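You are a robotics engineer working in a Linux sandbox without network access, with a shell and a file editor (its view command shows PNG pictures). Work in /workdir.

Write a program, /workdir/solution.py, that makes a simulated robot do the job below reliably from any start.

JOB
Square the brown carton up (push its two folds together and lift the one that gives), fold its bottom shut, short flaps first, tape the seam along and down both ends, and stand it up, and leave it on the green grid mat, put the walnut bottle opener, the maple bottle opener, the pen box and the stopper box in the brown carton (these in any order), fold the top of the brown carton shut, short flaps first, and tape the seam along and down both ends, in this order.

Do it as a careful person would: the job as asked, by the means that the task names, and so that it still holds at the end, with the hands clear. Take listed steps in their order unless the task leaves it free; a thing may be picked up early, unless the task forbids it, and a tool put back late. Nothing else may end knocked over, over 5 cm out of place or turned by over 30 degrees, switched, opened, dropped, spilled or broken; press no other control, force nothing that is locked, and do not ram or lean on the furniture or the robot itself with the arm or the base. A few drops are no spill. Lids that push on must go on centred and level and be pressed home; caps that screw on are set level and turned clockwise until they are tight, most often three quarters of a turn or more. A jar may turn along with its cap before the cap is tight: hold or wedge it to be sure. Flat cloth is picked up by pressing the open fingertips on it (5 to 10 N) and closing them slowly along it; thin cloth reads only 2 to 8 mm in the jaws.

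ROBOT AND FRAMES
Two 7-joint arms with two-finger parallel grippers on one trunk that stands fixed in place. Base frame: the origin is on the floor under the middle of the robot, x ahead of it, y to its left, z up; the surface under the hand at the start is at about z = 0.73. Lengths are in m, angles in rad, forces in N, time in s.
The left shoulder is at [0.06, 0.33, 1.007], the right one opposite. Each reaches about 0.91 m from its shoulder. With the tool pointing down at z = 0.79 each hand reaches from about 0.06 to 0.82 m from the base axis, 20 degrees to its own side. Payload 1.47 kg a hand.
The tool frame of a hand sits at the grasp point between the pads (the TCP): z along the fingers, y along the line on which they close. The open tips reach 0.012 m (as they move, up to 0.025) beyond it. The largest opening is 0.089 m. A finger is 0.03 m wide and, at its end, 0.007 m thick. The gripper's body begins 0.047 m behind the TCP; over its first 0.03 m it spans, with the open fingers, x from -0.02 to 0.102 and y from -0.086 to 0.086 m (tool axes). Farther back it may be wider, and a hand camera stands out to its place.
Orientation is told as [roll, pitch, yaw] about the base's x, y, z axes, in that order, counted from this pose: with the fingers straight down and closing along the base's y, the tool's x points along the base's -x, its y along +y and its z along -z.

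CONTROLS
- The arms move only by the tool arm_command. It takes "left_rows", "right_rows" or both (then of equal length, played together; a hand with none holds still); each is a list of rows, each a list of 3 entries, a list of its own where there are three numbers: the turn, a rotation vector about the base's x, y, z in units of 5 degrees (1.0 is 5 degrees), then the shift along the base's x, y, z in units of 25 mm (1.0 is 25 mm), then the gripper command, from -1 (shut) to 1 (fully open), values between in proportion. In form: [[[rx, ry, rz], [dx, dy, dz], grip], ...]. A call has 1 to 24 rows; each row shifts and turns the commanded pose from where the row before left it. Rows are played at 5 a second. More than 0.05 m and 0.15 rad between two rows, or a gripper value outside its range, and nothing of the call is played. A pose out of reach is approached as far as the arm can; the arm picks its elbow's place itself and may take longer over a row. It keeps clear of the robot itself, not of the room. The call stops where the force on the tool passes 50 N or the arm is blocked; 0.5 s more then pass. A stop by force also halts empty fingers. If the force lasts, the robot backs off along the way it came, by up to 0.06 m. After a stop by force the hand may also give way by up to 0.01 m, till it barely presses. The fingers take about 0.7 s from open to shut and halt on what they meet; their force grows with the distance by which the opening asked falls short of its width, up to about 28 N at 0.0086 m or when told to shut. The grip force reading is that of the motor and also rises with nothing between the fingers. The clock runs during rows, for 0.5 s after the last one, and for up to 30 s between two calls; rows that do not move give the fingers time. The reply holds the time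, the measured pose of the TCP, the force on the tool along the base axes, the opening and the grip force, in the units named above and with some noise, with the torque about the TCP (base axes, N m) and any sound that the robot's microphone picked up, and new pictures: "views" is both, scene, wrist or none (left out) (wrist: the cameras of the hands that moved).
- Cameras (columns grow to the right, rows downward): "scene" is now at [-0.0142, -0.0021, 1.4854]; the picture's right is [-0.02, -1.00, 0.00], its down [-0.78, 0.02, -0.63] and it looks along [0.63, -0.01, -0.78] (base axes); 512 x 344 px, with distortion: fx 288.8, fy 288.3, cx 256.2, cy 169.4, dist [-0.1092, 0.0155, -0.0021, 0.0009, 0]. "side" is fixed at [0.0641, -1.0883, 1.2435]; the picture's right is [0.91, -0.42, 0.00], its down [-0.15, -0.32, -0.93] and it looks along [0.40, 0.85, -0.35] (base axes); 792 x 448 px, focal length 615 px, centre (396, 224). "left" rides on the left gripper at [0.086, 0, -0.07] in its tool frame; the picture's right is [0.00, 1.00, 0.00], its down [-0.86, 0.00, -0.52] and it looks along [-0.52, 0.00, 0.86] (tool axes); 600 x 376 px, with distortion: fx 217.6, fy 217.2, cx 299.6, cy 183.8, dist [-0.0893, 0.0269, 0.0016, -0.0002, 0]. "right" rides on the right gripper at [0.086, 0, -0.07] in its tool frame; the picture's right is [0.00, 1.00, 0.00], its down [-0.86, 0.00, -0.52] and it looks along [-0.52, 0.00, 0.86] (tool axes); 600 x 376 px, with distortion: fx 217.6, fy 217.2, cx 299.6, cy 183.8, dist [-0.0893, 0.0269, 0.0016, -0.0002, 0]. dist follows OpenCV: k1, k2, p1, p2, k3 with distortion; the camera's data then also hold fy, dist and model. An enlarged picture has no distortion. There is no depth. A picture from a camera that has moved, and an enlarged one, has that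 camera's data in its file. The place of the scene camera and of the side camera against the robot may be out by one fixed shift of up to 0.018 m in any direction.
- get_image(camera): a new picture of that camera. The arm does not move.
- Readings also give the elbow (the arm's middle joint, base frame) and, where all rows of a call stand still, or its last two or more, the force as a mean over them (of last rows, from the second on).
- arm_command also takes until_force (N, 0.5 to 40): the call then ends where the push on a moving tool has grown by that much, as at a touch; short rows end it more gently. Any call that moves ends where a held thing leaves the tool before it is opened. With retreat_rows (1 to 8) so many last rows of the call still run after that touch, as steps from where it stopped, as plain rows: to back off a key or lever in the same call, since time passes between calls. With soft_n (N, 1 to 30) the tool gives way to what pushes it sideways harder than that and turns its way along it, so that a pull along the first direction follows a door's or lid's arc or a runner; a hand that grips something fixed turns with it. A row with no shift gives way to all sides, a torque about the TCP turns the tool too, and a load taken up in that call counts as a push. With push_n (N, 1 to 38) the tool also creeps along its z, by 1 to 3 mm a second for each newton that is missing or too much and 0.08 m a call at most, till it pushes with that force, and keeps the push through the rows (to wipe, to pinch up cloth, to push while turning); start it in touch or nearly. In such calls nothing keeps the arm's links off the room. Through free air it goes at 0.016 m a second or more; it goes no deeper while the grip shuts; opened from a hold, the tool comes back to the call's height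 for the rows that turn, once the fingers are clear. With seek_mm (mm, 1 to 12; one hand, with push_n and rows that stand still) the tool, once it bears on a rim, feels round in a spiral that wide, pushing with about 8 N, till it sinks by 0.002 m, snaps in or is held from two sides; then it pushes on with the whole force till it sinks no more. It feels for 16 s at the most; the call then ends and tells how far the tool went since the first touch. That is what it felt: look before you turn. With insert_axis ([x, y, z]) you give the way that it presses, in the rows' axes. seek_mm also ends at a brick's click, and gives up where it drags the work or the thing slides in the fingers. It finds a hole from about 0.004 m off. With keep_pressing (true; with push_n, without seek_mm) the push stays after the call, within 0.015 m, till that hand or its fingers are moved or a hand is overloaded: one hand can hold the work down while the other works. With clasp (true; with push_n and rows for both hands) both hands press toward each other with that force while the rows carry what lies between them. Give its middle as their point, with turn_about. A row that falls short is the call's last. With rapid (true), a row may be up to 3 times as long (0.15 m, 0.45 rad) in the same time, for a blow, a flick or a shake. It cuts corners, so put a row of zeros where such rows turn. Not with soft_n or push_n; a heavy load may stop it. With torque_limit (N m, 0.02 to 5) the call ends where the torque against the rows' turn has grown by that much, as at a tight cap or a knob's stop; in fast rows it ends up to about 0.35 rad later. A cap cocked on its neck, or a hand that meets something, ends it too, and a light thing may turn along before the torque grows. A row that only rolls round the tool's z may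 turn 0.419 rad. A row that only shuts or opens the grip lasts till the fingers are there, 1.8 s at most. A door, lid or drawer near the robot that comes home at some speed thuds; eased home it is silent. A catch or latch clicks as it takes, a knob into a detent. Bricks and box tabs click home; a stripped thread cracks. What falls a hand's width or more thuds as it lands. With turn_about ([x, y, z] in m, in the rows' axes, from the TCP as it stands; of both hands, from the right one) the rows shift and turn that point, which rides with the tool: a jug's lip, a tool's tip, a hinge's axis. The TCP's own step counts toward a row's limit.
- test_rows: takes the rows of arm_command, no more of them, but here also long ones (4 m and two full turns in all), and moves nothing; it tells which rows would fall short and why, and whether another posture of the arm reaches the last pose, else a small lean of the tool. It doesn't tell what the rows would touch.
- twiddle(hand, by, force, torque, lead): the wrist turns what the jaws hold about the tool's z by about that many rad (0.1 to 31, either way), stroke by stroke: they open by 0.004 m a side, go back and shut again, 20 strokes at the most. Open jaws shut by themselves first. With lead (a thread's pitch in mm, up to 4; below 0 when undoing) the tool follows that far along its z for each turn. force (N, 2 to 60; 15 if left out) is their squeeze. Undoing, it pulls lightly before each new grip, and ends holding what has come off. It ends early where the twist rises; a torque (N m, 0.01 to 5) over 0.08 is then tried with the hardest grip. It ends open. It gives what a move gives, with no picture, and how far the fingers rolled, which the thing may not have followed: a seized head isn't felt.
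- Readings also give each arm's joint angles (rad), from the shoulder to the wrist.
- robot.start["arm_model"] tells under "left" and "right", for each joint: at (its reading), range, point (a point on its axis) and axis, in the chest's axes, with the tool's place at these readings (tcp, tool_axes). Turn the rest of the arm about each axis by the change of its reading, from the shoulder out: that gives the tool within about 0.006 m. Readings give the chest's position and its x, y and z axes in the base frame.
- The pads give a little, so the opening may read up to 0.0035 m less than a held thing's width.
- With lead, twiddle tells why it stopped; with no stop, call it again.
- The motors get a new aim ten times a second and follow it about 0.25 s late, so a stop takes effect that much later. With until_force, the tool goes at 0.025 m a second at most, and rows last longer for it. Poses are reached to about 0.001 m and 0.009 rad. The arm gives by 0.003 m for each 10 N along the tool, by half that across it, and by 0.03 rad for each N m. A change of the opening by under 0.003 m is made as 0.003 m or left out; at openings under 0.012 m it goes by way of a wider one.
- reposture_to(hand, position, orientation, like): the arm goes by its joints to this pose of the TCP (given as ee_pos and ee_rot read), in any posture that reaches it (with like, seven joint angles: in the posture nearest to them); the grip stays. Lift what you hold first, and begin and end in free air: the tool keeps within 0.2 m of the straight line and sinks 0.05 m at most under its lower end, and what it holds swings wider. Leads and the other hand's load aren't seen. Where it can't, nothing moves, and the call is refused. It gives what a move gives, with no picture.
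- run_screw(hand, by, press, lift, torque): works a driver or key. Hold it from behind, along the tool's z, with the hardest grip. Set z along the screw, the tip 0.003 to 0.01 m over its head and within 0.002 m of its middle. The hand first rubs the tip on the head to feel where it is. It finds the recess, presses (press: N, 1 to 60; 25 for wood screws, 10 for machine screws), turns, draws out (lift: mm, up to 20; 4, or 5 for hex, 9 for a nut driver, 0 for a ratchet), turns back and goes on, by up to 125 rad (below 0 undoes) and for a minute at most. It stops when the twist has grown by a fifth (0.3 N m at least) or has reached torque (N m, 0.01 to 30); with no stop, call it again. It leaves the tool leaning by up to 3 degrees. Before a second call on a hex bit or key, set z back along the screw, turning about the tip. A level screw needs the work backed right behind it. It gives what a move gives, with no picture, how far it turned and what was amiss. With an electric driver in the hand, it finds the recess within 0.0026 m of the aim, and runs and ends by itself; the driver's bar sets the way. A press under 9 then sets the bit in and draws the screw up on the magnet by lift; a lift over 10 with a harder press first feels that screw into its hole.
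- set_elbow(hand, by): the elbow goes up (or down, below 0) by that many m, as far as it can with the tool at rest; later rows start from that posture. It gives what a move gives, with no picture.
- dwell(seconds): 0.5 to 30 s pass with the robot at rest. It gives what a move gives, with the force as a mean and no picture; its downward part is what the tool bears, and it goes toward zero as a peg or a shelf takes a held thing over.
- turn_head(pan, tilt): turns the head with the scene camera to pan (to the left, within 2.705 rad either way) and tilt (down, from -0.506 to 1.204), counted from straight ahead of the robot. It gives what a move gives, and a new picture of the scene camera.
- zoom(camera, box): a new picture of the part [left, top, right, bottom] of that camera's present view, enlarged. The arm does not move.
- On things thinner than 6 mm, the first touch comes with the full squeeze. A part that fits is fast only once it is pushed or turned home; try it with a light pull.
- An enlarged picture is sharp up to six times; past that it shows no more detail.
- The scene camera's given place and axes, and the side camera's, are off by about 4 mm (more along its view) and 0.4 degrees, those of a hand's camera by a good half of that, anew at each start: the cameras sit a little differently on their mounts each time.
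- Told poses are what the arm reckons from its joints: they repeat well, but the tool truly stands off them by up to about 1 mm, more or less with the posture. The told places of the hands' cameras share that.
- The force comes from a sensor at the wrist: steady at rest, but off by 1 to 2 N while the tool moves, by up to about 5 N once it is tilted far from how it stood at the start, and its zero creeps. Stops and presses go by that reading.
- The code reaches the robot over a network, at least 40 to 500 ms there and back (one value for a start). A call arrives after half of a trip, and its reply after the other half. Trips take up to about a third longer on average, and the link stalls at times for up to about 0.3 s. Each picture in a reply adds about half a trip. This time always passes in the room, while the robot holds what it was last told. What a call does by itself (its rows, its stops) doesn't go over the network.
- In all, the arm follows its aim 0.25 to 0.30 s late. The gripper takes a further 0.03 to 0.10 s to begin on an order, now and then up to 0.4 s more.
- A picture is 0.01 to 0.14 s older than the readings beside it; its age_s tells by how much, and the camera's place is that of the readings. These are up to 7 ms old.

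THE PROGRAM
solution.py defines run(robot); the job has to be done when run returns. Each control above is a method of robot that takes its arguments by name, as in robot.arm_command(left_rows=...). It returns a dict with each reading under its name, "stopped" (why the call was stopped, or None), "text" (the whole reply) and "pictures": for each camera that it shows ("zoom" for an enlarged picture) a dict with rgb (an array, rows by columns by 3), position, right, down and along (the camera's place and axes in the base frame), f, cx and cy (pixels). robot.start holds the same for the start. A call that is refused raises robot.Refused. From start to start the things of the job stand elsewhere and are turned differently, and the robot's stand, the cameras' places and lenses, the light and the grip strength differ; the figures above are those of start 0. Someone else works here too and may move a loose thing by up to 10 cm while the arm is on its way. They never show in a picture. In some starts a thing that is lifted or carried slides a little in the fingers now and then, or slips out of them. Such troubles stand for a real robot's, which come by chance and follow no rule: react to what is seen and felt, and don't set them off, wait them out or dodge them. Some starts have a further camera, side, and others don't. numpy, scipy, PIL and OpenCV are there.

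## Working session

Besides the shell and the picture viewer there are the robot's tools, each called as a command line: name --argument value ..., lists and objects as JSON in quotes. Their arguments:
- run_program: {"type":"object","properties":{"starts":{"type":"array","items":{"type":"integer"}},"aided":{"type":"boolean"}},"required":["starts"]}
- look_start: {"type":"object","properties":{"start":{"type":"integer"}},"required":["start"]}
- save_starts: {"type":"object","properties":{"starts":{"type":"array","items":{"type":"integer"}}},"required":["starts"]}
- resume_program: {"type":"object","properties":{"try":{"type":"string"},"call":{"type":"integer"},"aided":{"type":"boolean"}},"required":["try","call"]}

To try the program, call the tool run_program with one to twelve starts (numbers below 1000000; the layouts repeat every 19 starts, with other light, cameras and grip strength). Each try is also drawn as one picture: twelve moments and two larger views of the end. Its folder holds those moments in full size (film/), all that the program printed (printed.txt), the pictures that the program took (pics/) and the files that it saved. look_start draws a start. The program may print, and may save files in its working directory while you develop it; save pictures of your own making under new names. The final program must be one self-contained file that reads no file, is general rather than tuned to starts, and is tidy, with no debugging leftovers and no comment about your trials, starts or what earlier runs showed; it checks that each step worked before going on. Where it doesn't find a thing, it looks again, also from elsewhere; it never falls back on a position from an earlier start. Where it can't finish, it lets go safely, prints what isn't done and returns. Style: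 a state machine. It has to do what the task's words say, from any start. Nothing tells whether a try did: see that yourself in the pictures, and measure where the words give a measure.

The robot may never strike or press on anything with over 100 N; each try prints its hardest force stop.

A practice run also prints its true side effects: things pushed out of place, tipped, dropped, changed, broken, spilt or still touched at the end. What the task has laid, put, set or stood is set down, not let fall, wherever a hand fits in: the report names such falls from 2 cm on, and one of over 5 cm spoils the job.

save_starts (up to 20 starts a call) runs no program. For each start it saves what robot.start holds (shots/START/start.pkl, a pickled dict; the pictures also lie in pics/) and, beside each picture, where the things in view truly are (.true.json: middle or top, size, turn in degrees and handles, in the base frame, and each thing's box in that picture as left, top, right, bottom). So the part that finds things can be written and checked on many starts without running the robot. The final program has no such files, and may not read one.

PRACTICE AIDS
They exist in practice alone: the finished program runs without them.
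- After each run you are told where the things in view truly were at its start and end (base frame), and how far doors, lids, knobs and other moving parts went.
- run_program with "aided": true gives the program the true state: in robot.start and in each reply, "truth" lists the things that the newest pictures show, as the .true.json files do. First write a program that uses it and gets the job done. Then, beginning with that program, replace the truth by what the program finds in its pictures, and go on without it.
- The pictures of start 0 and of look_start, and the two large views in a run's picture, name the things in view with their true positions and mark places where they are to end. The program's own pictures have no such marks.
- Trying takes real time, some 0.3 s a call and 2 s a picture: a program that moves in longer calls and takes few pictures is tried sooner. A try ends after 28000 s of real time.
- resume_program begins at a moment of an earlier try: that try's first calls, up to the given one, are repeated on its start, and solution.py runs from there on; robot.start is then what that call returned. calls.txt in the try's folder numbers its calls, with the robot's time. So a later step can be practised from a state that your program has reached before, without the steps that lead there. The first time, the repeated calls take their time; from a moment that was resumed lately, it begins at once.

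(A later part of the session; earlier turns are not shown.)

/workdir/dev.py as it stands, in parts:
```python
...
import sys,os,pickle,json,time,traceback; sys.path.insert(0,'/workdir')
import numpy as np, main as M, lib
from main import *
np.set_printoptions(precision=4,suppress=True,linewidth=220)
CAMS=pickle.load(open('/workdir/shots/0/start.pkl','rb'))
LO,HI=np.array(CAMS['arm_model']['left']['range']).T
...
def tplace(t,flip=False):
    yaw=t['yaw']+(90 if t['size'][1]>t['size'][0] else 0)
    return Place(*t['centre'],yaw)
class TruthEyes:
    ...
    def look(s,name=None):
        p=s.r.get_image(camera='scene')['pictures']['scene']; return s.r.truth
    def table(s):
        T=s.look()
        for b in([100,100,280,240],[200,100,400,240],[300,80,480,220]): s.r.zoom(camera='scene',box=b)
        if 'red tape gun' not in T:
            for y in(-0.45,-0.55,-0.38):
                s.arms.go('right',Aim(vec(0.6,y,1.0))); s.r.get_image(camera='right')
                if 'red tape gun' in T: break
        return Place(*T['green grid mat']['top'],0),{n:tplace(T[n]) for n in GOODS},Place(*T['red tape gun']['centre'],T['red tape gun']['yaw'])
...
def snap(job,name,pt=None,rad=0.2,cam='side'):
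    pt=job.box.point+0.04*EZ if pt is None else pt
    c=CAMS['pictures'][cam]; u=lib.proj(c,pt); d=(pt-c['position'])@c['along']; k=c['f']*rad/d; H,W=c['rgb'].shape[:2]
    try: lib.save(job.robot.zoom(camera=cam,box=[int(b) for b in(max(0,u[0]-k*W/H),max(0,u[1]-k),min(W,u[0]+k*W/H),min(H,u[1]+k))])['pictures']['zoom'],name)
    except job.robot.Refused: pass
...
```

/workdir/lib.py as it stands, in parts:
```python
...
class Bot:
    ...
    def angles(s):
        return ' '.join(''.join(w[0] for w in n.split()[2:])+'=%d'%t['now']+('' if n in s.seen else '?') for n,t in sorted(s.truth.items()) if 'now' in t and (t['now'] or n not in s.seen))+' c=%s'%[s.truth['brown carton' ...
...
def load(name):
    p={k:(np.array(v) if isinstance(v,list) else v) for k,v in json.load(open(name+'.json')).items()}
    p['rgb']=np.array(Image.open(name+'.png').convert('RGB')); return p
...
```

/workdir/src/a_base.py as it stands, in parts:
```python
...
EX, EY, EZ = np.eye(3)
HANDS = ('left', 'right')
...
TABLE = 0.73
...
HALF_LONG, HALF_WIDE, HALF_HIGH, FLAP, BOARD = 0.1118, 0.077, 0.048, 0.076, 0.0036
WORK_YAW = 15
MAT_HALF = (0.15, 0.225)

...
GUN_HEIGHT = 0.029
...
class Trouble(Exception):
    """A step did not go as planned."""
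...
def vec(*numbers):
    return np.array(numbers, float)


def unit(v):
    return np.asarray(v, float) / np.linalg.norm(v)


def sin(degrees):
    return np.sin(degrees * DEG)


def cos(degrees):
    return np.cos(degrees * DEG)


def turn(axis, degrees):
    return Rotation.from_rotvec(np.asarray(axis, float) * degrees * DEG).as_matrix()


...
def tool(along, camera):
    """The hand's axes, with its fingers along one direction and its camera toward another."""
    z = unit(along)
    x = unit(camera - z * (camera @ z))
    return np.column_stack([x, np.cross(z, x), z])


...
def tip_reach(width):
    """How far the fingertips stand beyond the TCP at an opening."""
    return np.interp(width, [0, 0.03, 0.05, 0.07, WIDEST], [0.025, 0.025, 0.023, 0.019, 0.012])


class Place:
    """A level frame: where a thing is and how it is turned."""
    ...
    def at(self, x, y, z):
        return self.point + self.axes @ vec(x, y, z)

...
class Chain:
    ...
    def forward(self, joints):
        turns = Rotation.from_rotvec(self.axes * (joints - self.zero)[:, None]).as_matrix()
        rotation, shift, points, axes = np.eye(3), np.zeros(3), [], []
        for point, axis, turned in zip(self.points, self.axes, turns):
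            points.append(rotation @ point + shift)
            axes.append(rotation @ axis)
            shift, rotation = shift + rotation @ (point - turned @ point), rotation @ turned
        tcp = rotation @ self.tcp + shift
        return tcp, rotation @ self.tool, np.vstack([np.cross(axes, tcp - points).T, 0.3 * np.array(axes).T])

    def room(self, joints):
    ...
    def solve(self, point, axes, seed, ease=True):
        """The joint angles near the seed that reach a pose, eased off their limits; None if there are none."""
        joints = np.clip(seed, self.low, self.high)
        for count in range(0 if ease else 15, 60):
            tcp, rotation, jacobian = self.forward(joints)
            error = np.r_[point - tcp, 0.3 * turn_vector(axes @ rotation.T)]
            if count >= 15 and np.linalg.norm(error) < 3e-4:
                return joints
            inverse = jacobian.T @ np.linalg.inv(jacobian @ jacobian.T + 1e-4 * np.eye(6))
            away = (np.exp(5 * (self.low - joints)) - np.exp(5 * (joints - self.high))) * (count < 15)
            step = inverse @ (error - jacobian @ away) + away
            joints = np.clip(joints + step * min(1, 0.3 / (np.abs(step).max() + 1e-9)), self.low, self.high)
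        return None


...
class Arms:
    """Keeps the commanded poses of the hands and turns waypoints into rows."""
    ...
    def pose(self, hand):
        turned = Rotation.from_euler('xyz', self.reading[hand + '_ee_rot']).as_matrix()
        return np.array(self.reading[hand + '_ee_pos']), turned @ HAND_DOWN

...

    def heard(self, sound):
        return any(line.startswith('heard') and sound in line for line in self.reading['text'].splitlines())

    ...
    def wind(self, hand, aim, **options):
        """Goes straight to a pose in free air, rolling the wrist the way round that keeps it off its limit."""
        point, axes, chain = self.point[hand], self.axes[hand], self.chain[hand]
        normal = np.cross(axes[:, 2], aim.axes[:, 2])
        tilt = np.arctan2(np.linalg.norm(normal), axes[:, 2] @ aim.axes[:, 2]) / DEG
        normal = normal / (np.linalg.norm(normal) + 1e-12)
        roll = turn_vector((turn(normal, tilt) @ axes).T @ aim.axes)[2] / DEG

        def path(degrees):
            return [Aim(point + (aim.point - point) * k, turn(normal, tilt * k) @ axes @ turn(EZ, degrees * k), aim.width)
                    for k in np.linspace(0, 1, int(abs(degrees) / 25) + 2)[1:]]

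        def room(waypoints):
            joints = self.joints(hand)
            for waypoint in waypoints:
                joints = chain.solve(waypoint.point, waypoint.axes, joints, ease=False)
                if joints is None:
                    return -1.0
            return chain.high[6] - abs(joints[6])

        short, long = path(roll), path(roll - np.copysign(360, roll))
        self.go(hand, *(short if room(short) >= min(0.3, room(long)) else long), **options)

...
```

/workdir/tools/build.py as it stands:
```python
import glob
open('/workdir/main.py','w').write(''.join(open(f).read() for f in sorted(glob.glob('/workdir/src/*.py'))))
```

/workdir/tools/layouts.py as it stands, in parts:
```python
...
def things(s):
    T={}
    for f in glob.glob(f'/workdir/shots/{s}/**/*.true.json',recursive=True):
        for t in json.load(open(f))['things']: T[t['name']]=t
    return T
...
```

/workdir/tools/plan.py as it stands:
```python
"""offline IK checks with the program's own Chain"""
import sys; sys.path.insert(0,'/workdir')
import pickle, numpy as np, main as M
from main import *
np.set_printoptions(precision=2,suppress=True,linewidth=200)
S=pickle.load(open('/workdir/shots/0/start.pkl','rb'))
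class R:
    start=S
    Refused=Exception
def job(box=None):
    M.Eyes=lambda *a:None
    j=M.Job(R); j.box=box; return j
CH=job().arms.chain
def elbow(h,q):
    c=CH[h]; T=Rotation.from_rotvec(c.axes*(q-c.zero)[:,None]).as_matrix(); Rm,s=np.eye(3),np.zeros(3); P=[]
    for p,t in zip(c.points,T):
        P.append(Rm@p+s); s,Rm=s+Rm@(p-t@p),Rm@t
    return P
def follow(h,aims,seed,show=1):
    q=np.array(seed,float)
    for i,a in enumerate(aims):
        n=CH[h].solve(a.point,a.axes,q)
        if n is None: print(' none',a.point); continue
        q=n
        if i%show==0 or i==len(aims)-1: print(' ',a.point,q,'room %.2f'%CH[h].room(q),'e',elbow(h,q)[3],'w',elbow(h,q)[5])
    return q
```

View /workdir/tmp/m.png

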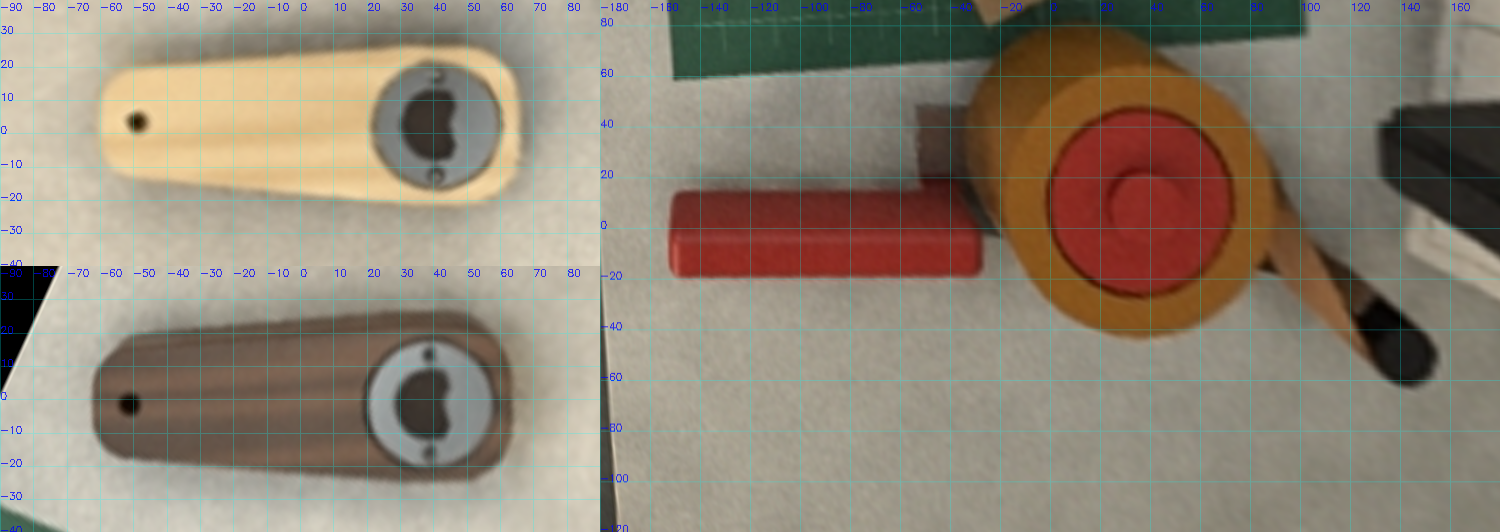

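```bash
cd /workdir && cat > src/b_things.py <<'EOF'


# ---------------------------------------------------------------- the things

GUN = 'tape gun'
GUN_HOLD = tool(-EZ, -EX)

# A good's size; its berth in the carton; where along it and at what pitch it is held; the hand's roll in the berth.
Good = namedtuple('Good', 'size berth offset pitch roll')
GOODS = {
    'maple bottle opener': Good((0.128, 0.048, 0.022), (-0.016, -0.039), -0.033, 15, 10),
    'stopper box': Good((0.095, 0.044, 0.038), (0.034, 0.052), 0.014, 0, -18),
    'walnut bottle opener': Good((0.128, 0.048, 0.022), (-0.016, -0.039), -0.033, 15, 10),
    'pen box': Good((0.15, 0.04, 0.026), (-0.016, -0.028), -0.026, 15, 10),
}
OPENER_SIDE = [(-0.064, 0.009), (-0.055, 0.0165), (0.025, 0.024), (0.048, 0.024), (0.059, 0.019), (0.064, 0.01)]

# A colour is a stroke of some radius in the plane of log(red / green) and log(green / blue); the table is at zero.
COLOURS = {
    'table': ((0.0, 0.0), (0.0, 0.0), 0.17),
    'mat': ((-0.42, 0.14), (-0.8, 0.2), 0.25),
    'carton': ((0.19, 0.29), (0.45, 0.9), 0.18),
    'tape': ((0.4, 0.8), (0.55, 1.3), 0.25),
    GUN: ((0.42, 0.85), (1.0, 0.14), 0.42),
    'maple bottle opener': ((0.03, 0.2), (0.1, 0.26), 0.11),
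    'walnut bottle opener': ((0.2, 0.11), (0.3, 0.18), 0.12),
    'pen box': ((-0.28, -0.42), (-0.55, -0.65), 0.27),
    'stopper box': ((0.62, 0.08), (0.9, 0.1), 0.3),
}


# A shape is a list of convex bodies, each given by its corners.

def rectangle(long, wide, x=0.0, y=0.0):
    return [(x + i * long / 2, y + j * wide / 2) for i, j in ((1, 1), (-1, 1), (-1, -1), (1, -1))]


def prism(place, outline, low, high):
    flat = np.array(outline) @ place.axes.T[:2] + place.point * (1, 1, 0)
    return np.vstack([flat + low * EZ, flat + high * EZ])


def mat_shape(place):
    return [prism(place, rectangle(*MAT), TABLE, TABLE + 0.0005)]


def good_shape(name, place):
    long, wide, high = GOODS[name].size
    outline = [(x, side * y) for x, y in OPENER_SIDE for side in (1, -1)] if 'opener' in name else rectangle(long, wide)
    return [prism(place, outline, TABLE, TABLE + high)]


def gun_shape(place):
    roll = [(0.036 + 0.054 * cos(angle), 0.009 + 0.054 * sin(angle)) for angle in range(0, 360, 15)]
    middle = TABLE + GUN_HEIGHT
    return [prism(place, roll, middle - 0.024, middle + 0.024),
            prism(place, rectangle(0.131, 0.021, -0.0875, -0.017), middle - 0.013, middle + 0.013)]


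def flat_shape(place):
    """The flat carton; its place is the middle of the long wall that lies on the table."""
    return [prism(place, rectangle(0.246, 0.372, 0, -0.075), TABLE + 0.002, TABLE + 2 * BOARD)]


def lying_shape(place):
    """The opened carton that still lies on that wall."""
    shift = 2 * HALF_WIDE * vec(0, -cos(place.shear), sin(place.shear))
    return [np.array([place.at(*(vec(x, y, BOARD / 2) + up * shift))
                      for x, y in rectangle(0.246, 2 * HALF_LONG) for up in (0, 1)])]


def standing_shape(place, flaps):
    """The standing carton, with its near, left, far and right upper flaps folded in by some angles."""
    across = turn(EZ, place.shear - 90) @ EX
    foot = np.array([i * (HALF_WIDE + BOARD / 2) * across + j * (HALF_LONG + BOARD / 2) * EY
                     for i, j in ((-1, -1), (-1, 1), (1, 1), (1, -1))])
    body = prism(place, foot[:, :2], TABLE, place.point[2] + HALF_HIGH)
    bodies = [body]
    for first, last, angle in zip(body[4:], np.roll(body[4:], -1, axis=0), flaps):
        up = FLAP * (cos(angle) * EZ + sin(angle) * unit(np.cross(last - first, EZ)))
        bodies.append(np.array([first, last, last + up, first + up]))
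    return bodies
EOF
cat > src/c_eyes.py <<'EOF'


# ---------------------------------------------------------------- seeing

class View:
    """A picture with its camera. A fault is the camera's shift and turn off its told pose, in its own axes."""

    def __init__(self, camera, picture, balls, white=None):
        self.camera, self.picture = camera, picture
        self.told = np.array(picture['position']), np.array([picture[key] for key in ('right', 'down', 'along')]).T
        self.lens = np.array([[picture['f'], 0, picture['cx']], [0, picture.get('fy', picture['f']), picture['cy']], [0, 0, 1]])
        self.dist = np.zeros(5) if picture.get('dist') is None else np.array(picture['dist'], float)
        self.correct(np.zeros(6))
        light = np.log(cv2.GaussianBlur(picture['rgb'].astype(np.float32), (0, 0), 0.7) + 6)
        self.tint = light[..., :2] - light[..., 1:]
        self.free = self._free_of(balls)
        self.white = self._table_tint(light[..., 1]) if white is None else white
        self.maps = {}

    def correct(self, fault):
        eye, axes = self.told
        self.eye, self.axes = eye + axes @ fault[:3], axes @ Rotation.from_rotvec(fault[3:]).as_matrix()

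    def _free_of(self, balls):
        """One where no part of the arms is in the picture."""
        height, width = self.tint.shape[:2]
        grid = np.stack(np.meshgrid(np.arange(2.0, width, 4), np.arange(2.0, height, 4)), -1)
        flat = cv2.undistortPoints(grid.reshape(-1, 1, 2), self.lens, self.dist).reshape(grid.shape)
        rays = unit(np.dstack([flat, np.ones(grid.shape[:2])])) @ self.axes.T
        centres = balls[:, :3] - self.eye
        near = np.sqrt(np.maximum((centres ** 2).sum(1) - balls[:, 3] ** 2, 0))
        free = ~((rays @ centres.T > near) & (near > 0)).any(axis=2)
        return cv2.resize(free.astype(np.float32), (width, height), interpolation=cv2.INTER_NEAREST)

    def _table_tint(self, light):
        points = vec(*product(np.arange(0.4, 0.75, 0.008), np.arange(-0.6, 0.35, 0.008), [TABLE]))
        red, blue, light, free = (self.read(image, points) for image in (*cv2.split(self.tint), light, self.free))
        plain = (free > 0.99) & (np.abs(red) < 0.17) & (np.abs(blue) < 0.22)
        if plain.sum() < 50:
            raise Trouble('the table is not in sight')
        plain &= light >= np.percentile(light[plain], 30)
        return vec(np.median(red[plain]), np.median(blue[plain]))

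    def pixels(self, points):
        x, y, z = np.moveaxis((points - self.eye) @ self.axes, -1, 0)
        x, y = np.clip([x, y] / np.maximum(z, 1e-3), -3, 3)
        k1, k2, p1, p2, k3 = self.dist
        r2 = x * x + y * y
        gain = 1 + r2 * (k1 + r2 * (k2 + r2 * k3))
        bent = [x * gain + 2 * p1 * x * y + p2 * (r2 + 2 * x * x), y * gain + p1 * (r2 + 2 * y * y) + 2 * p2 * x * y]
        return np.stack(bent, -1) * self.lens.diagonal()[:2] + self.lens[:2, 2]

    def read(self, image, points):
        columns, rows = np.moveaxis(self.pixels(points) - 0.5, -1, 0)
        return ndimage.map_coordinates(image, [rows, columns], order=1)

    def likeness(self, colour):
        """A map that is 1 where the picture has the colour, -1 where it has not, and 0 where it does not tell."""
        if colour not in self.maps:
            first, last, radius = map(np.array, COLOURS[colour])
            stroke, off = last - first, self.tint - self.white - first
            off = off - np.clip(off @ stroke / (stroke @ stroke + 1e-9), 0, 1)[..., None] * stroke
            like = np.clip(2.5 * (1 - np.linalg.norm(off, axis=2) / radius), -1, 1) * self.free
            self.maps[colour] = (like - self.likeness('table')) / 2 if colour == 'mat' else like
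        return self.maps[colour]

    def rim(self, shape, spacing):
        """Points of a shape's outline as seen from here, as weights of its corners, with their outward normals."""
        corners = np.vstack(shape)
        pick, rays = np.eye(len(corners)), corners - self.eye
        weights, normals, cones = [], [], []
        for body in np.split(np.arange(len(corners)), np.cumsum([len(body) for body in shape])[:-1]):
            flat = rays[body] @ tool(rays[body].mean(0), vec(0.6, 0.8, 0))
            hull = body[cv2.convexHull(np.float32(flat[:, :2] / flat[:, 2:]), returnPoints=False).ravel()]
            cones.append(unit(np.cross(rays[np.roll(hull, -1)], rays[hull])))
            for first, last, normal in zip(hull, np.roll(hull, -1), cones[-1]):
                count = int(np.linalg.norm(corners[last] - corners[first]) / spacing + 0.7)
                for share in (np.arange(count) + 0.5) / max(count, 1):
                    weights.append((1 - share) * pick[first] + share * pick[last])
                    normals.append(normal)
        weights, normals = np.array(weights), np.array(normals)
        beyond = weights @ rays + 0.0007 * normals
        bare = np.all([(beyond @ cone.T).max(axis=1) > 0 for cone in cones], axis=0)
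        return weights[bare], normals[bare]

    def edges(self, shape, colour, reach):
        """The planes through the camera in which a colour ends near a shape's outline, and how many were looked for."""
        weights, normals = self.rim(shape, 0.005)
        points = weights @ np.vstack(shape)
        offsets = np.arange(-reach - 0.003, reach + 0.00301, 0.0005)
        across = points[:, None] + offsets[:, None] * normals[:, None]
        sums = np.cumsum(self.read(self.likeness(colour), across), axis=1)
        steps = (2 * sums[:, 6:-6] - sums[:, :-12] - sums[:, 12:]) / 6
        offsets = offsets[6:-6] + 0.00025
        best = np.argmax(steps - 0.3 * np.abs(offsets) / reach, axis=1)
        in_sight = self.read(self.free, across).min(axis=1) > 0.5
        found = in_sight & (steps[np.arange(len(best)), best] > (1.25 if colour == 'mat' else 0.9))
        rays = unit(points + offsets[best, None] * normals - self.eye)
        planes = unit(normals - rays * (normals * rays).sum(1, keepdims=True)) @ self.axes
        return weights[found], planes[found], in_sight.sum()

    def misses(self, shape, edges):
        weights, planes, _ = edges
        return ((weights @ np.vstack(shape) - self.eye) @ self.axes * planes).sum(1)

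    def search(self, model, colour, guesses, span):
        """The best of some guesses at a model's numbers, each tried all over a span of x and y, the first two."""
        like, best = self.likeness(colour), (-np.inf, None)
        shifts = vec(*product(np.arange(-span[0], span[0], 0.005), np.arange(-span[1], span[1], 0.005), [0]))
        if len(guesses) > 1:
            shifts = shifts[self.read(like, model(guesses[0])[0].mean(0) + shifts) > -0.5]
        for guess in guesses if len(shifts) else ():
            shape = model(guess)
            weights, normals = self.rim(shape, np.ptp(np.vstack(shape), axis=0).max() / 12)
            points = weights @ np.vstack(shape) + shifts[:, None]
            scores = (self.read(like, points - 0.005 * normals) - self.read(like, points + 0.006 * normals)).mean(1)
            if scores.max() > best[0]:
                best = scores.max(), guess + np.pad(shifts[scores.argmax(), :2], (0, len(guess) - 2))
        return best[1]

    def fit(self, model, colour, start, spread):
        """Refines a model's numbers. Also tells what share of its outline in sight agrees, and what share is in sight."""
        numbers = start
        for reach in (0.012, 0.008, 0.004):
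            edges = self.edges(model(numbers), colour, reach)
            numbers = settle(lambda trial: self.misses(model(trial), edges) / (reach / 4), numbers, start, spread)
        agreed = (np.abs(self.misses(model(numbers), edges)) < 0.002).sum()
        return numbers, agreed / max(edges[2], 1), edges[2] / len(self.rim(model(numbers), 0.005)[0])


def settle(misses, numbers, start, spread):
    """The numbers that make the misses least, outliers aside, and stay within about a spread of the start."""
    def terms(scaled):
        miss = misses(start + scaled * spread)
        return np.r_[np.sign(miss) * np.sqrt(np.log1p(miss ** 2)), scaled]

    return start + least_squares(terms, (numbers - start) / spread, method='lm', max_nfev=30 * len(start)).x * spread


class Eyes:
    """Finds the things by laying their shapes over the pictures."""

    def __init__(self, robot, arms):
        self.robot, self.arms = robot, arms
        self.faults = {camera: np.zeros(6) for camera in ('scene', *HANDS)}
        self.white = {}
        self.scene = None

    def view(self, camera, picture):
        view = View(camera, picture, self.arms.balls(camera), self.white.get(camera))
        self.white[camera] = view.white
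        view.correct(self.faults[camera])
        return view

    def glance(self, hand):
        return self.view(hand, self.robot.get_image(camera=hand)['pictures'][hand])

    def face_table(self):
        self.scene = self.view('scene', self.robot.turn_head(pan=-0.12, tilt=0.88)['pictures']['scene'])

    def zoom(self, corners, margin):
        """An enlarged picture of the scene round some corners."""
        around = np.vstack([corners + vec(x, y, 0) for x, y in rectangle(2 * margin, 2 * margin)])
        pixels = np.clip(self.scene.pixels(around), 0, self.scene.free.shape[::-1])
        box = [*np.floor(pixels.min(0)), *np.ceil(pixels.max(0))]
        return self.view('scene', self.robot.zoom(camera='scene', box=[int(side) for side in box])['pictures']['zoom'])

    def calibrate(self, views):
        """Finds the mat, and the faults of the cameras with which all views agree on its outline."""
        def model(numbers):
            return mat_shape(Place(*numbers[:2], TABLE, numbers[2]))

        def posed(numbers):
            self.faults = dict(zip(self.faults, numbers[3:].reshape(3, 6)))
            for view in views:
                view.correct(self.faults[view.camera])
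            return model(numbers)

        def misses(numbers):
            shape = posed(numbers)
            return np.concatenate([view.misses(shape, marks) for view, marks in zip(views, edges)])

        def guess(view, near, span):
            return view.search(model, 'mat', [near], (span, span))

        rough = guess(self.scene, vec(0.56, -0.16, 0), 0.2)
        views = views + [self.zoom(model(rough)[0], 0.03)]
        own = [view.fit(model, 'mat', guess(view, rough, 0.04), vec(0.01, 0.01, 1))[0] for view in views]
        edges = [view.edges(model(numbers), 'mat', 0.006) for view, numbers in zip(views, own)]
        numbers = start = np.r_[np.median(own[:-1], axis=0), np.zeros(18)]
        spread = np.r_[0.02, 0.02, 2, [0.012] * 3, [0.004] * 3, ([0.002] * 3 + [0.003] * 3) * 2]
        for scale in (0.01, 0.002, 0.001):
            numbers = settle(lambda trial: misses(trial) / scale, numbers, start, spread)
            edges = [view.edges(posed(numbers), 'mat', 0.004) for view in views]
        if (np.abs(misses(numbers)) < 0.002).sum() < 150:
            raise Trouble('the mat was not found')
        self.scene.correct(self.faults['scene'])
        return Place(*numbers[:2], TABLE, numbers[2])
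EOF
python3 - <<'EOF'
import re
p='/workdir/src/a_base.py'; s=open(p).read()
s=s.replace("import numpy as np\nfrom scipy.spatial","import numpy as np\nfrom scipy import ndimage\nfrom scipy.optimize import least_squares\nfrom scipy.spatial")
s=s.replace("MAT_HALF = (0.15, 0.225)","MAT = (0.3, 0.45)")
s=s.replace("return np.asarray(v, float) / np.linalg.norm(v)","return v / (np.linalg.norm(v, axis=-1, keepdims=True) + 1e-12)")
s=s.replace("""        return tcp, rotation @ self.tool, np.vstack([np.cross(axes, tcp - points).T, 0.3 * np.array(axes).T])
""","""        jacobian = np.vstack([np.cross(axes, tcp - points).T, 0.3 * np.array(axes).T])
        return tcp, rotation @ self.tool, jacobian, points
""")
s=s.replace("tcp, rotation, jacobian = self.forward(joints)","tcp, rotation, jacobian, _ = self.forward(joints)")
s=s.replace("        normal = normal / (np.linalg.norm(normal) + 1e-12)\n","        normal = unit(normal)\n")
s=s.replace("""    def heard(self, sound):""","""    def balls(self, camera):
        \"\"\"Balls (x, y, z, radius) that cover those parts of the arms that a camera may see.\"\"\"
        balls = []
        for hand in HANDS:
            point, axes = self.pose(hand)
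            half, tip = self.width(hand) / 2, tip_reach(self.width(hand))
            parts = [(x, side * (half + y), z, radius) for side in (1, -1) for x in (-0.009, 0.009) for y, z, radius in
                     ((0.003, tip - 0.005, 0.01), (0.004, tip - 0.017, 0.011), (0.008, tip - 0.032, 0.015),
                      (0.018, -0.035, 0.02), (0.02, -0.055, 0.025))]
            if camera != hand:
                parts += [(0, 0, z, 0.06) for z in (-0.095, -0.13, -0.17, -0.21)] + [(0.085, 0, -0.09, 0.04)]
                joints = self.chain[hand].forward(self.joints(hand))[3]
                balls += [(*centre, 0.075) for first, last in zip(joints, joints[1:]) for centre in np.linspace(first, last, 7)]
            balls += [(*(point + axes @ part[:3]), part[3]) for part in parts]
        return np.array(balls)

    def heard(self, sound):""")
open(p,'w').write(s)
EOF
python3 tools/build.py
cat > tools/v0.py <<'EOF'
"""vision on the start pictures"""
import sys,time; sys.path.insert(0,'/workdir/tools')
from layouts import things
from plan import *
from dev import tplace
def draw(v,shape,colour,col=(0,0,255),im=None):
    im=v.picture['rgb'][...,::-1].copy() if im is None else im
    w,n=v.rim(shape,0.005)
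    for u in v.pixels(w@np.vstack(shape)): cv2.circle(im,(int(u[0]),int(u[1])),0,col,1)
    return im
class Rb:
    Refused=Exception
    def __init__(s,S): s.start=S
if __name__=='__main__':
  for s in map(int,sys.argv[1:]):
    T=things(s); S=pickle.load(open(f'/workdir/shots/{s}/start.pkl','rb')); r=Rb(S); e=Eyes(r,Arms(r)); t0=time.time()
    V=[e.view(c,S['pictures'][c]) for c in HANDS]; e.scene=e.view('scene',S['pictures']['scene']); e.zoom=lambda *a:e.view('scene',S['pictures']['scene'])
    m=e.calibrate(V); o=f"{s} mat {np.round((m.point-T['green grid mat']['top'])[:2]*1000,1)} {m.yaw:.1f} t{time.time()-t0:.1f}"
    v=V[0]
    for n in GOODS:
        model=lambda p:good_shape(n,Place(p[0],p[1],TABLE,p[2])); t=tplace(T[n])
        p=v.search(model,n,[vec(0.62,0.2,a) for a in range(0,360 if 'opener' in n else 180,10)],(0.28,0.28))
        if p is None: o+=f' | {n[:3]} none'; continue
        p,q,k=v.fit(model,n,p,vec(.01,.01,10)); d=(p[:2]-t.point[:2])*1000
        o+=f' | {n[:3]} {d[0]:.1f} {d[1]:.1f} {(p[2]-t.yaw+90)%180-90:.1f} q{q:.2f} k{k:.1f}'
    v=V[1]; model=lambda p:flat_shape(Place(p[0],p[1],TABLE,p[2])); t=T['brown carton']
    p=v.search(model,'carton',[vec(m.point[0],m.point[1]+.075,a) for a in range(-36,37,3)],(0.15,0.15)); p,q,k=v.fit(model,'carton',p,vec(.01,.01,5)); d=(p[:2]-t['centre'][:2])*1000
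    o+=f" | flat {d[0]:.1f} {d[1]:.1f} {p[2]-t['yaw']-90:.1f} q{q:.2f}"
    print(o,f't{time.time()-t0:.1f}')
EOF
tools/py tools/v0.py 0 1 2 6 7 13 16
```

```text
0 mat [ 0.7 -0.7] -0.1 t0.3 | map 0.9 2.4 0.1 q0.97 k1.0 | sto 4.2 -0.1 -2.7 q0.72 k1.0 | wal 2.5 -1.2 -0.3 q0.62 k1.0 | pen 4.5 3.9 -0.3 q0.58 k1.0 | flat 0.9 -2.5 0.2 q0.72 t2.2
1 mat [-0.9 -0.4] -0.1 t0.3 | map 3.9 -1.5 -0.4 q1.00 k1.0 | sto 1.8 -1.1 -4.4 q0.64 k1.0 | wal 3.9 -1.5 0.5 q0.61 k1.0 | pen 2.5 -1.5 2.4 q0.55 k1.0 | flat 0.4 -0.4 0.9 q0.68 t2.6
2 mat [ 4.5 -0.7] 0.1 t0.3 | map 4.4 1.7 0.7 q0.92 k1.0 | sto 6.4 -2.2 0.2 q0.72 k0.7 | wal 6.8 3.9 -1.5 q0.46 k1.0 | pen 9.7 1.9 -1.5 q0.70 k1.0 | flat 5.5 -2.5 0.6 q0.71 t1.8
6 mat [ 2.6 -0.6] -0.0 t0.3 | map 2.8 1.6 0.3 q1.00 k1.0 | sto 7.0 -0.5 0.2 q0.89 k1.0 | wal 4.5 0.2 0.1 q0.75 k1.0 | pen 5.6 1.4 -0.3 q0.62 k1.0 | flat 3.0 -2.5 -0.1 q0.76 t1.7
7 mat [ 2.4 -2.8] -0.1 t0.2 | map 3.3 -0.7 -0.4 q0.96 k1.0 | sto 5.9 -1.7 -2.6 q0.86 k1.0 | wal 4.0 -2.0 0.1 q0.88 k1.0 | pen 5.3 2.6 -0.6 q0.75 k0.6 | flat 3.3 -3.8 1.1 q0.76 t2.0
13 mat [ 3.  -2.6] -0.2 t0.3 | map 3.2 2.4 0.2 q1.00 k1.0 | sto 12.8 -0.3 1.0 q0.49 k1.0 | wal 5.7 -1.4 -0.7 q0.82 k1.0 | pen 10.6 1.0 -0.0 q0.59 k1.0 | flat 1.5 -4.5 -0.2 q0.69 t2.3
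16 mat [ 5.3 -1.1] -0.0 t0.2 | map 5.5 1.6 0.4 q0.97 k1.0 | sto 10.1 -0.7 -1.7 q0.81 k1.0 | wal 7.4 0.1 0.3 q0.72 k1.0 | pen 9.5 0.2 0.2 q0.57 k1.0 | flat 5.5 -3.2 -0.3 q0.70 t1.7
```

```bash
cd /workdir && cat >> tools/v0.py <<'EOF'
def crop(v,shape,colour,size=380,reach=0.005,pad=12):
    w,n=v.rim(shape,0.005); P=w@np.vstack(shape); U=v.pixels(P); H,W=v.free.shape
    lo=np.clip(U.min(0)-pad,0,None).astype(int); hi=np.minimum(U.max(0)+pad,(W,H)).astype(int); k=size/(hi-lo).max()
    im=v.picture['rgb'][...,::-1]*(0.5+0.5*v.free[...,None]); like=v.likeness(colour)
    out=[]
    for x in(np.uint8(im),np.uint8(np.dstack([like*120+128]*3))):
        x=cv2.resize(x[lo[1]:hi[1],lo[0]:hi[0]],None,fx=k,fy=k,interpolation=cv2.INTER_CUBIC)
        for u in (U-lo)*k: cv2.circle(x,(int(u[0]),int(u[1])),1,(0,0,255),-1)
        c=np.zeros((size+2,size+2,3),np.uint8); c[:x.shape[0],:x.shape[1]]=x[:size+2,:size+2]; out.append(c)
    return np.vstack(out)
EOF
cat > tmp/r.py <<'EOF'
import sys; sys.path.insert(0,'/workdir/tools')
from v0 import *
s=13;T=things(s); S=pickle.load(open(f'/workdir/shots/{s}/start.pkl','rb')); r=Rb(S); e=Eyes(r,Arms(r))
V=[e.view(c,S['pictures'][c]) for c in HANDS]; v=V[0]; ims=[]
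for n in('pen box','stopper box'):
    t=tplace(T[n]); ims.append(crop(v,good_shape(n,t),n))
v=V[1]; t=T['brown carton']; ims.append(crop(v,flat_shape(Place(*t['centre'],t['yaw']+90)),'carton')); ims.append(crop(v,mat_shape(Place(*T['green grid mat']['top'],0)),'mat'))
cv2.imwrite('tmp/m.png',np.hstack(ims))
EOF
rm -f tmp/m.png; tools/py tmp/r.py
```

```text
(no output)
```

View /workdir/tmp/m.png

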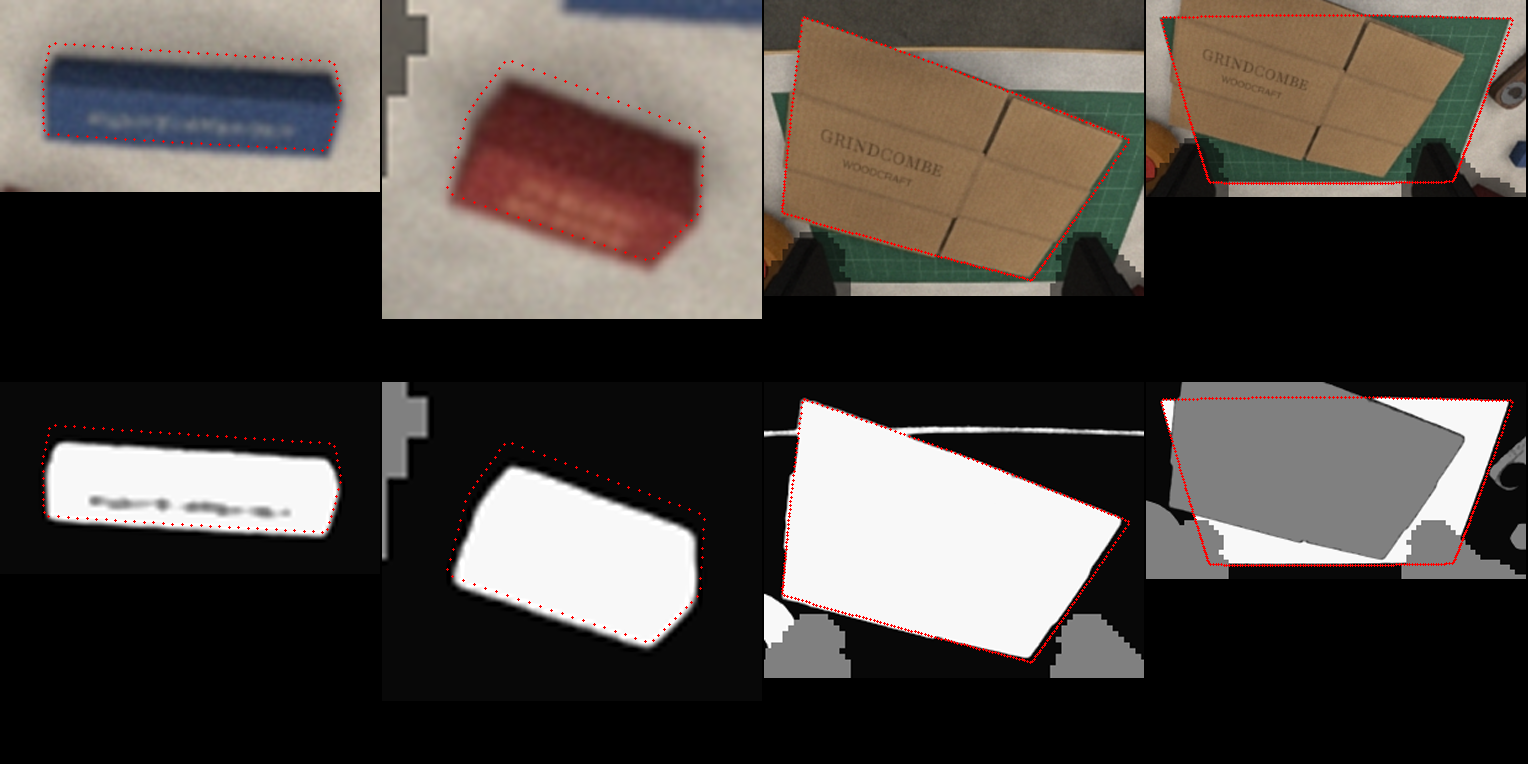

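```bash
cd /workdir && python3 - <<'EOF'
p='/workdir/src/c_eyes.py'; s=open(p).read()
s=s.replace("""        rays = unit(points + offsets[best, None] * normals - self.eye)
""","""        rays = unit(self._halfway(points + offsets[best, None] * normals, normals) - self.eye)
""")
s=s.replace("""    def misses(self, shape, edges):""","""    def _halfway(self, points, normals):
        \"\"\"Moves points that are near an edge to where the colours of its two sides are mixed evenly.\"\"\"
        half = 3 * np.linalg.norm(points - self.eye, axis=1, keepdims=True) / self.lens[0, 0] * normals
        across = points[:, None] + np.linspace(-1, 1, 13)[:, None] * half[:, None]
        rgb = np.dstack([self.read(plane, across) for plane in cv2.split(self.picture['rgb'].astype(np.float32))])
        rgb -= rgb[:, -2:].mean(1, keepdims=True)
        inner = rgb[:, :2].mean(1, keepdims=True)
        share = np.clip((rgb * inner).sum(2) / ((inner ** 2).sum(2) + 1), 0, 1).mean(1, keepdims=True)
        return points + (2 * share - 1) * 13 / 12 * half

    def misses(self, shape, edges):""")
s+='''
    def locate(self, view, shape_at, colour, guesses, span, spread):
        """The place of a shape in a view, or None. Its numbers are x, y, yaw and whatever else the shape takes."""
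        def model(numbers):
            return shape_at(Place(numbers[0], numbers[1], TABLE, numbers[2]), *numbers[3:])

        numbers = view.search(model, colour, guesses, span)
        if numbers is None:
            return None
        numbers, agreed, in_sight = view.fit(model, colour, numbers, vec(0.02, 0.02, *spread))
        return Sighting(Place(*numbers[:2], TABLE, numbers[2]), numbers[3:], agreed * min(1, in_sight / 0.5))

    def seek(self, name, views, guess, span, turns, shape_at, colour, more=(), spread=()):
        """Looks in one view after the other till a thing is found."""
        guesses = [vec(*guess.point[:2], guess.yaw + by, *more) for by in turns]
        for view in views:
            sighting = self.locate(view(), shape_at, colour, guesses, span, (8, *spread))
            if sighting is not None and sighting.score > 0.55:
                return sighting
        raise Trouble(f'the {name} was not found')

    def views(self, shape, margin, hand):
        corners = np.vstack(shape)
        scene = [lambda: self.zoom(corners, margin), lambda: self.zoom(corners, margin + 0.1)]
        return scene if hand is None else [lambda: self.glance(hand)] * 2

    def good(self, name, guess, span=(0.12, 0.12), hand=None):
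        turns = range(0, 360, 9) if 'opener' in name else range(-90, 90, 6)
        views = self.views(good_shape(name, guess), max(span) - 0.03, hand)
        return self.seek(name, views, guess, span, turns, lambda place: good_shape(name, place), name).place

    def gun(self, guess, span=(0.12, 0.12), hand=None):
        views = self.views(gun_shape(guess), max(span) - 0.06, hand)
        place = self.seek(GUN, views, guess, span, range(-60, 61, 5), gun_shape, GUN).place
        return Place(*place.point[:2], TABLE + GUN_HEIGHT, place.yaw)

    def flat_carton(self, guess, hand=None):
        views = self.views(flat_shape(guess), 0.08, hand)
        return self.seek('flat carton', views, guess, (0.16, 0.16), range(-45, 46, 3), flat_shape, 'carton').place

    def lying_carton(self, guess):
        def shape_at(place, shear):
            return lying_shape(Place(*place.point, place.yaw, shear))

        views = self.views(lying_shape(guess), 0.04, None)
        place, more, _ = self.seek('opened carton', views, guess, (0.12, 0.12), range(-24, 25, 4), shape_at, 'carton',
                                   [guess.shear], [15])
        return Place(*place.point, place.yaw, more[0])

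    def standing_carton(self, guess, flaps=(0, 0, 0, 0)):
        def shape_at(place, shear, *angles):
            return standing_shape(Place(*place.point[:2], guess.point[2], place.yaw, shear), angles)

        views = self.views(standing_shape(guess, flaps), 0.03, None)
        place, more, _ = self.seek('standing carton', views, guess, (0.12, 0.12), range(-24, 25, 4), shape_at, 'carton',
                                   [guess.shear, *flaps], [1 + abs(90 - guess.shear) / 3, 6, 6, 6, 6])
        self.flaps = more[1:]
        return Place(*place.point[:2], guess.point[2], place.yaw, more[0])
'''
s=s.replace("class View:","Sighting = namedtuple('Sighting', 'place more score')\n\n\nclass View:",1)
open(p,'w').write(s)
EOF
python3 tools/build.py; tools/py tools/v0.py 0 1 2 6 7 13 16
```

```text
0 mat [-0.6 -0.2] -0.1 t0.3 | map -0.8 1.8 -0.7 q0.72 k1.0 | sto 1.3 0.0 -0.5 q1.00 k1.0 | wal -0.6 -0.0 -0.1 q0.91 k1.0 | pen 0.3 1.1 -0.3 q0.97 k1.0 | flat -0.0 -2.0 0.3 q0.72 t2.1
1 mat [-0.7 -0. ] -0.1 t0.3 | map 3.6 -1.2 0.1 q0.92 k1.0 | sto 1.9 -1.2 -0.5 q0.76 k1.0 | wal 2.8 -0.0 0.0 q0.89 k1.0 | pen 2.7 -0.5 0.4 q0.85 k1.0 | flat 0.3 0.5 1.1 q0.63 t2.5
2 mat [2.5 0.1] 0.1 t0.3 | map 1.8 1.3 1.0 q0.86 k1.0 | sto 3.8 -0.1 0.7 q0.98 k0.7 | wal 1.9 0.3 7.9 q0.54 k1.0 | pen 4.2 2.0 -0.3 q0.92 k1.0 | flat 4.9 -1.3 0.7 q0.81 t1.7
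6 mat [ 1.5 -0. ] -0.0 t0.3 | map 5.0 3.3 0.4 q0.58 k1.0 | sto 3.5 -0.3 0.2 q0.90 k1.0 | wal 2.4 0.7 0.2 q0.97 k1.0 | pen 2.7 0.9 -0.5 q0.98 k1.0 | flat 2.6 -1.5 -0.3 q0.69 t1.6
7 mat [ 1.3 -2.4] -0.1 t0.3 | map 2.2 -0.8 -1.1 q0.88 k1.0 | sto 3.7 -2.4 -0.4 q1.00 k1.0 | wal 2.1 -2.1 0.7 q0.87 k1.0 | pen 3.2 -0.9 -0.5 q0.98 k0.7 | flat 4.5 -2.7 1.1 q0.65 t2.0
13 mat [ 1.3 -1.3] -0.1 t0.3 | map 2.5 2.0 -0.3 q0.95 k1.0 | sto 6.0 -0.6 0.5 q0.90 k1.0 | wal 2.8 -0.1 0.2 q0.91 k1.0 | pen 5.1 0.7 -0.0 q0.92 k1.0 | flat 1.0 -3.3 -0.2 q0.61 t2.4
16 mat [ 4.5 -0.5] -0.0 t0.3 | map 4.0 0.1 -0.4 q0.80 k1.0 | sto 6.0 -0.2 -0.3 q0.93 k1.0 | wal 4.9 0.4 -0.6 q0.89 k1.0 | pen 5.8 0.2 0.3 q0.94 k1.0 | flat 3.4 -1.5 -0.3 q0.70 t1.8
```

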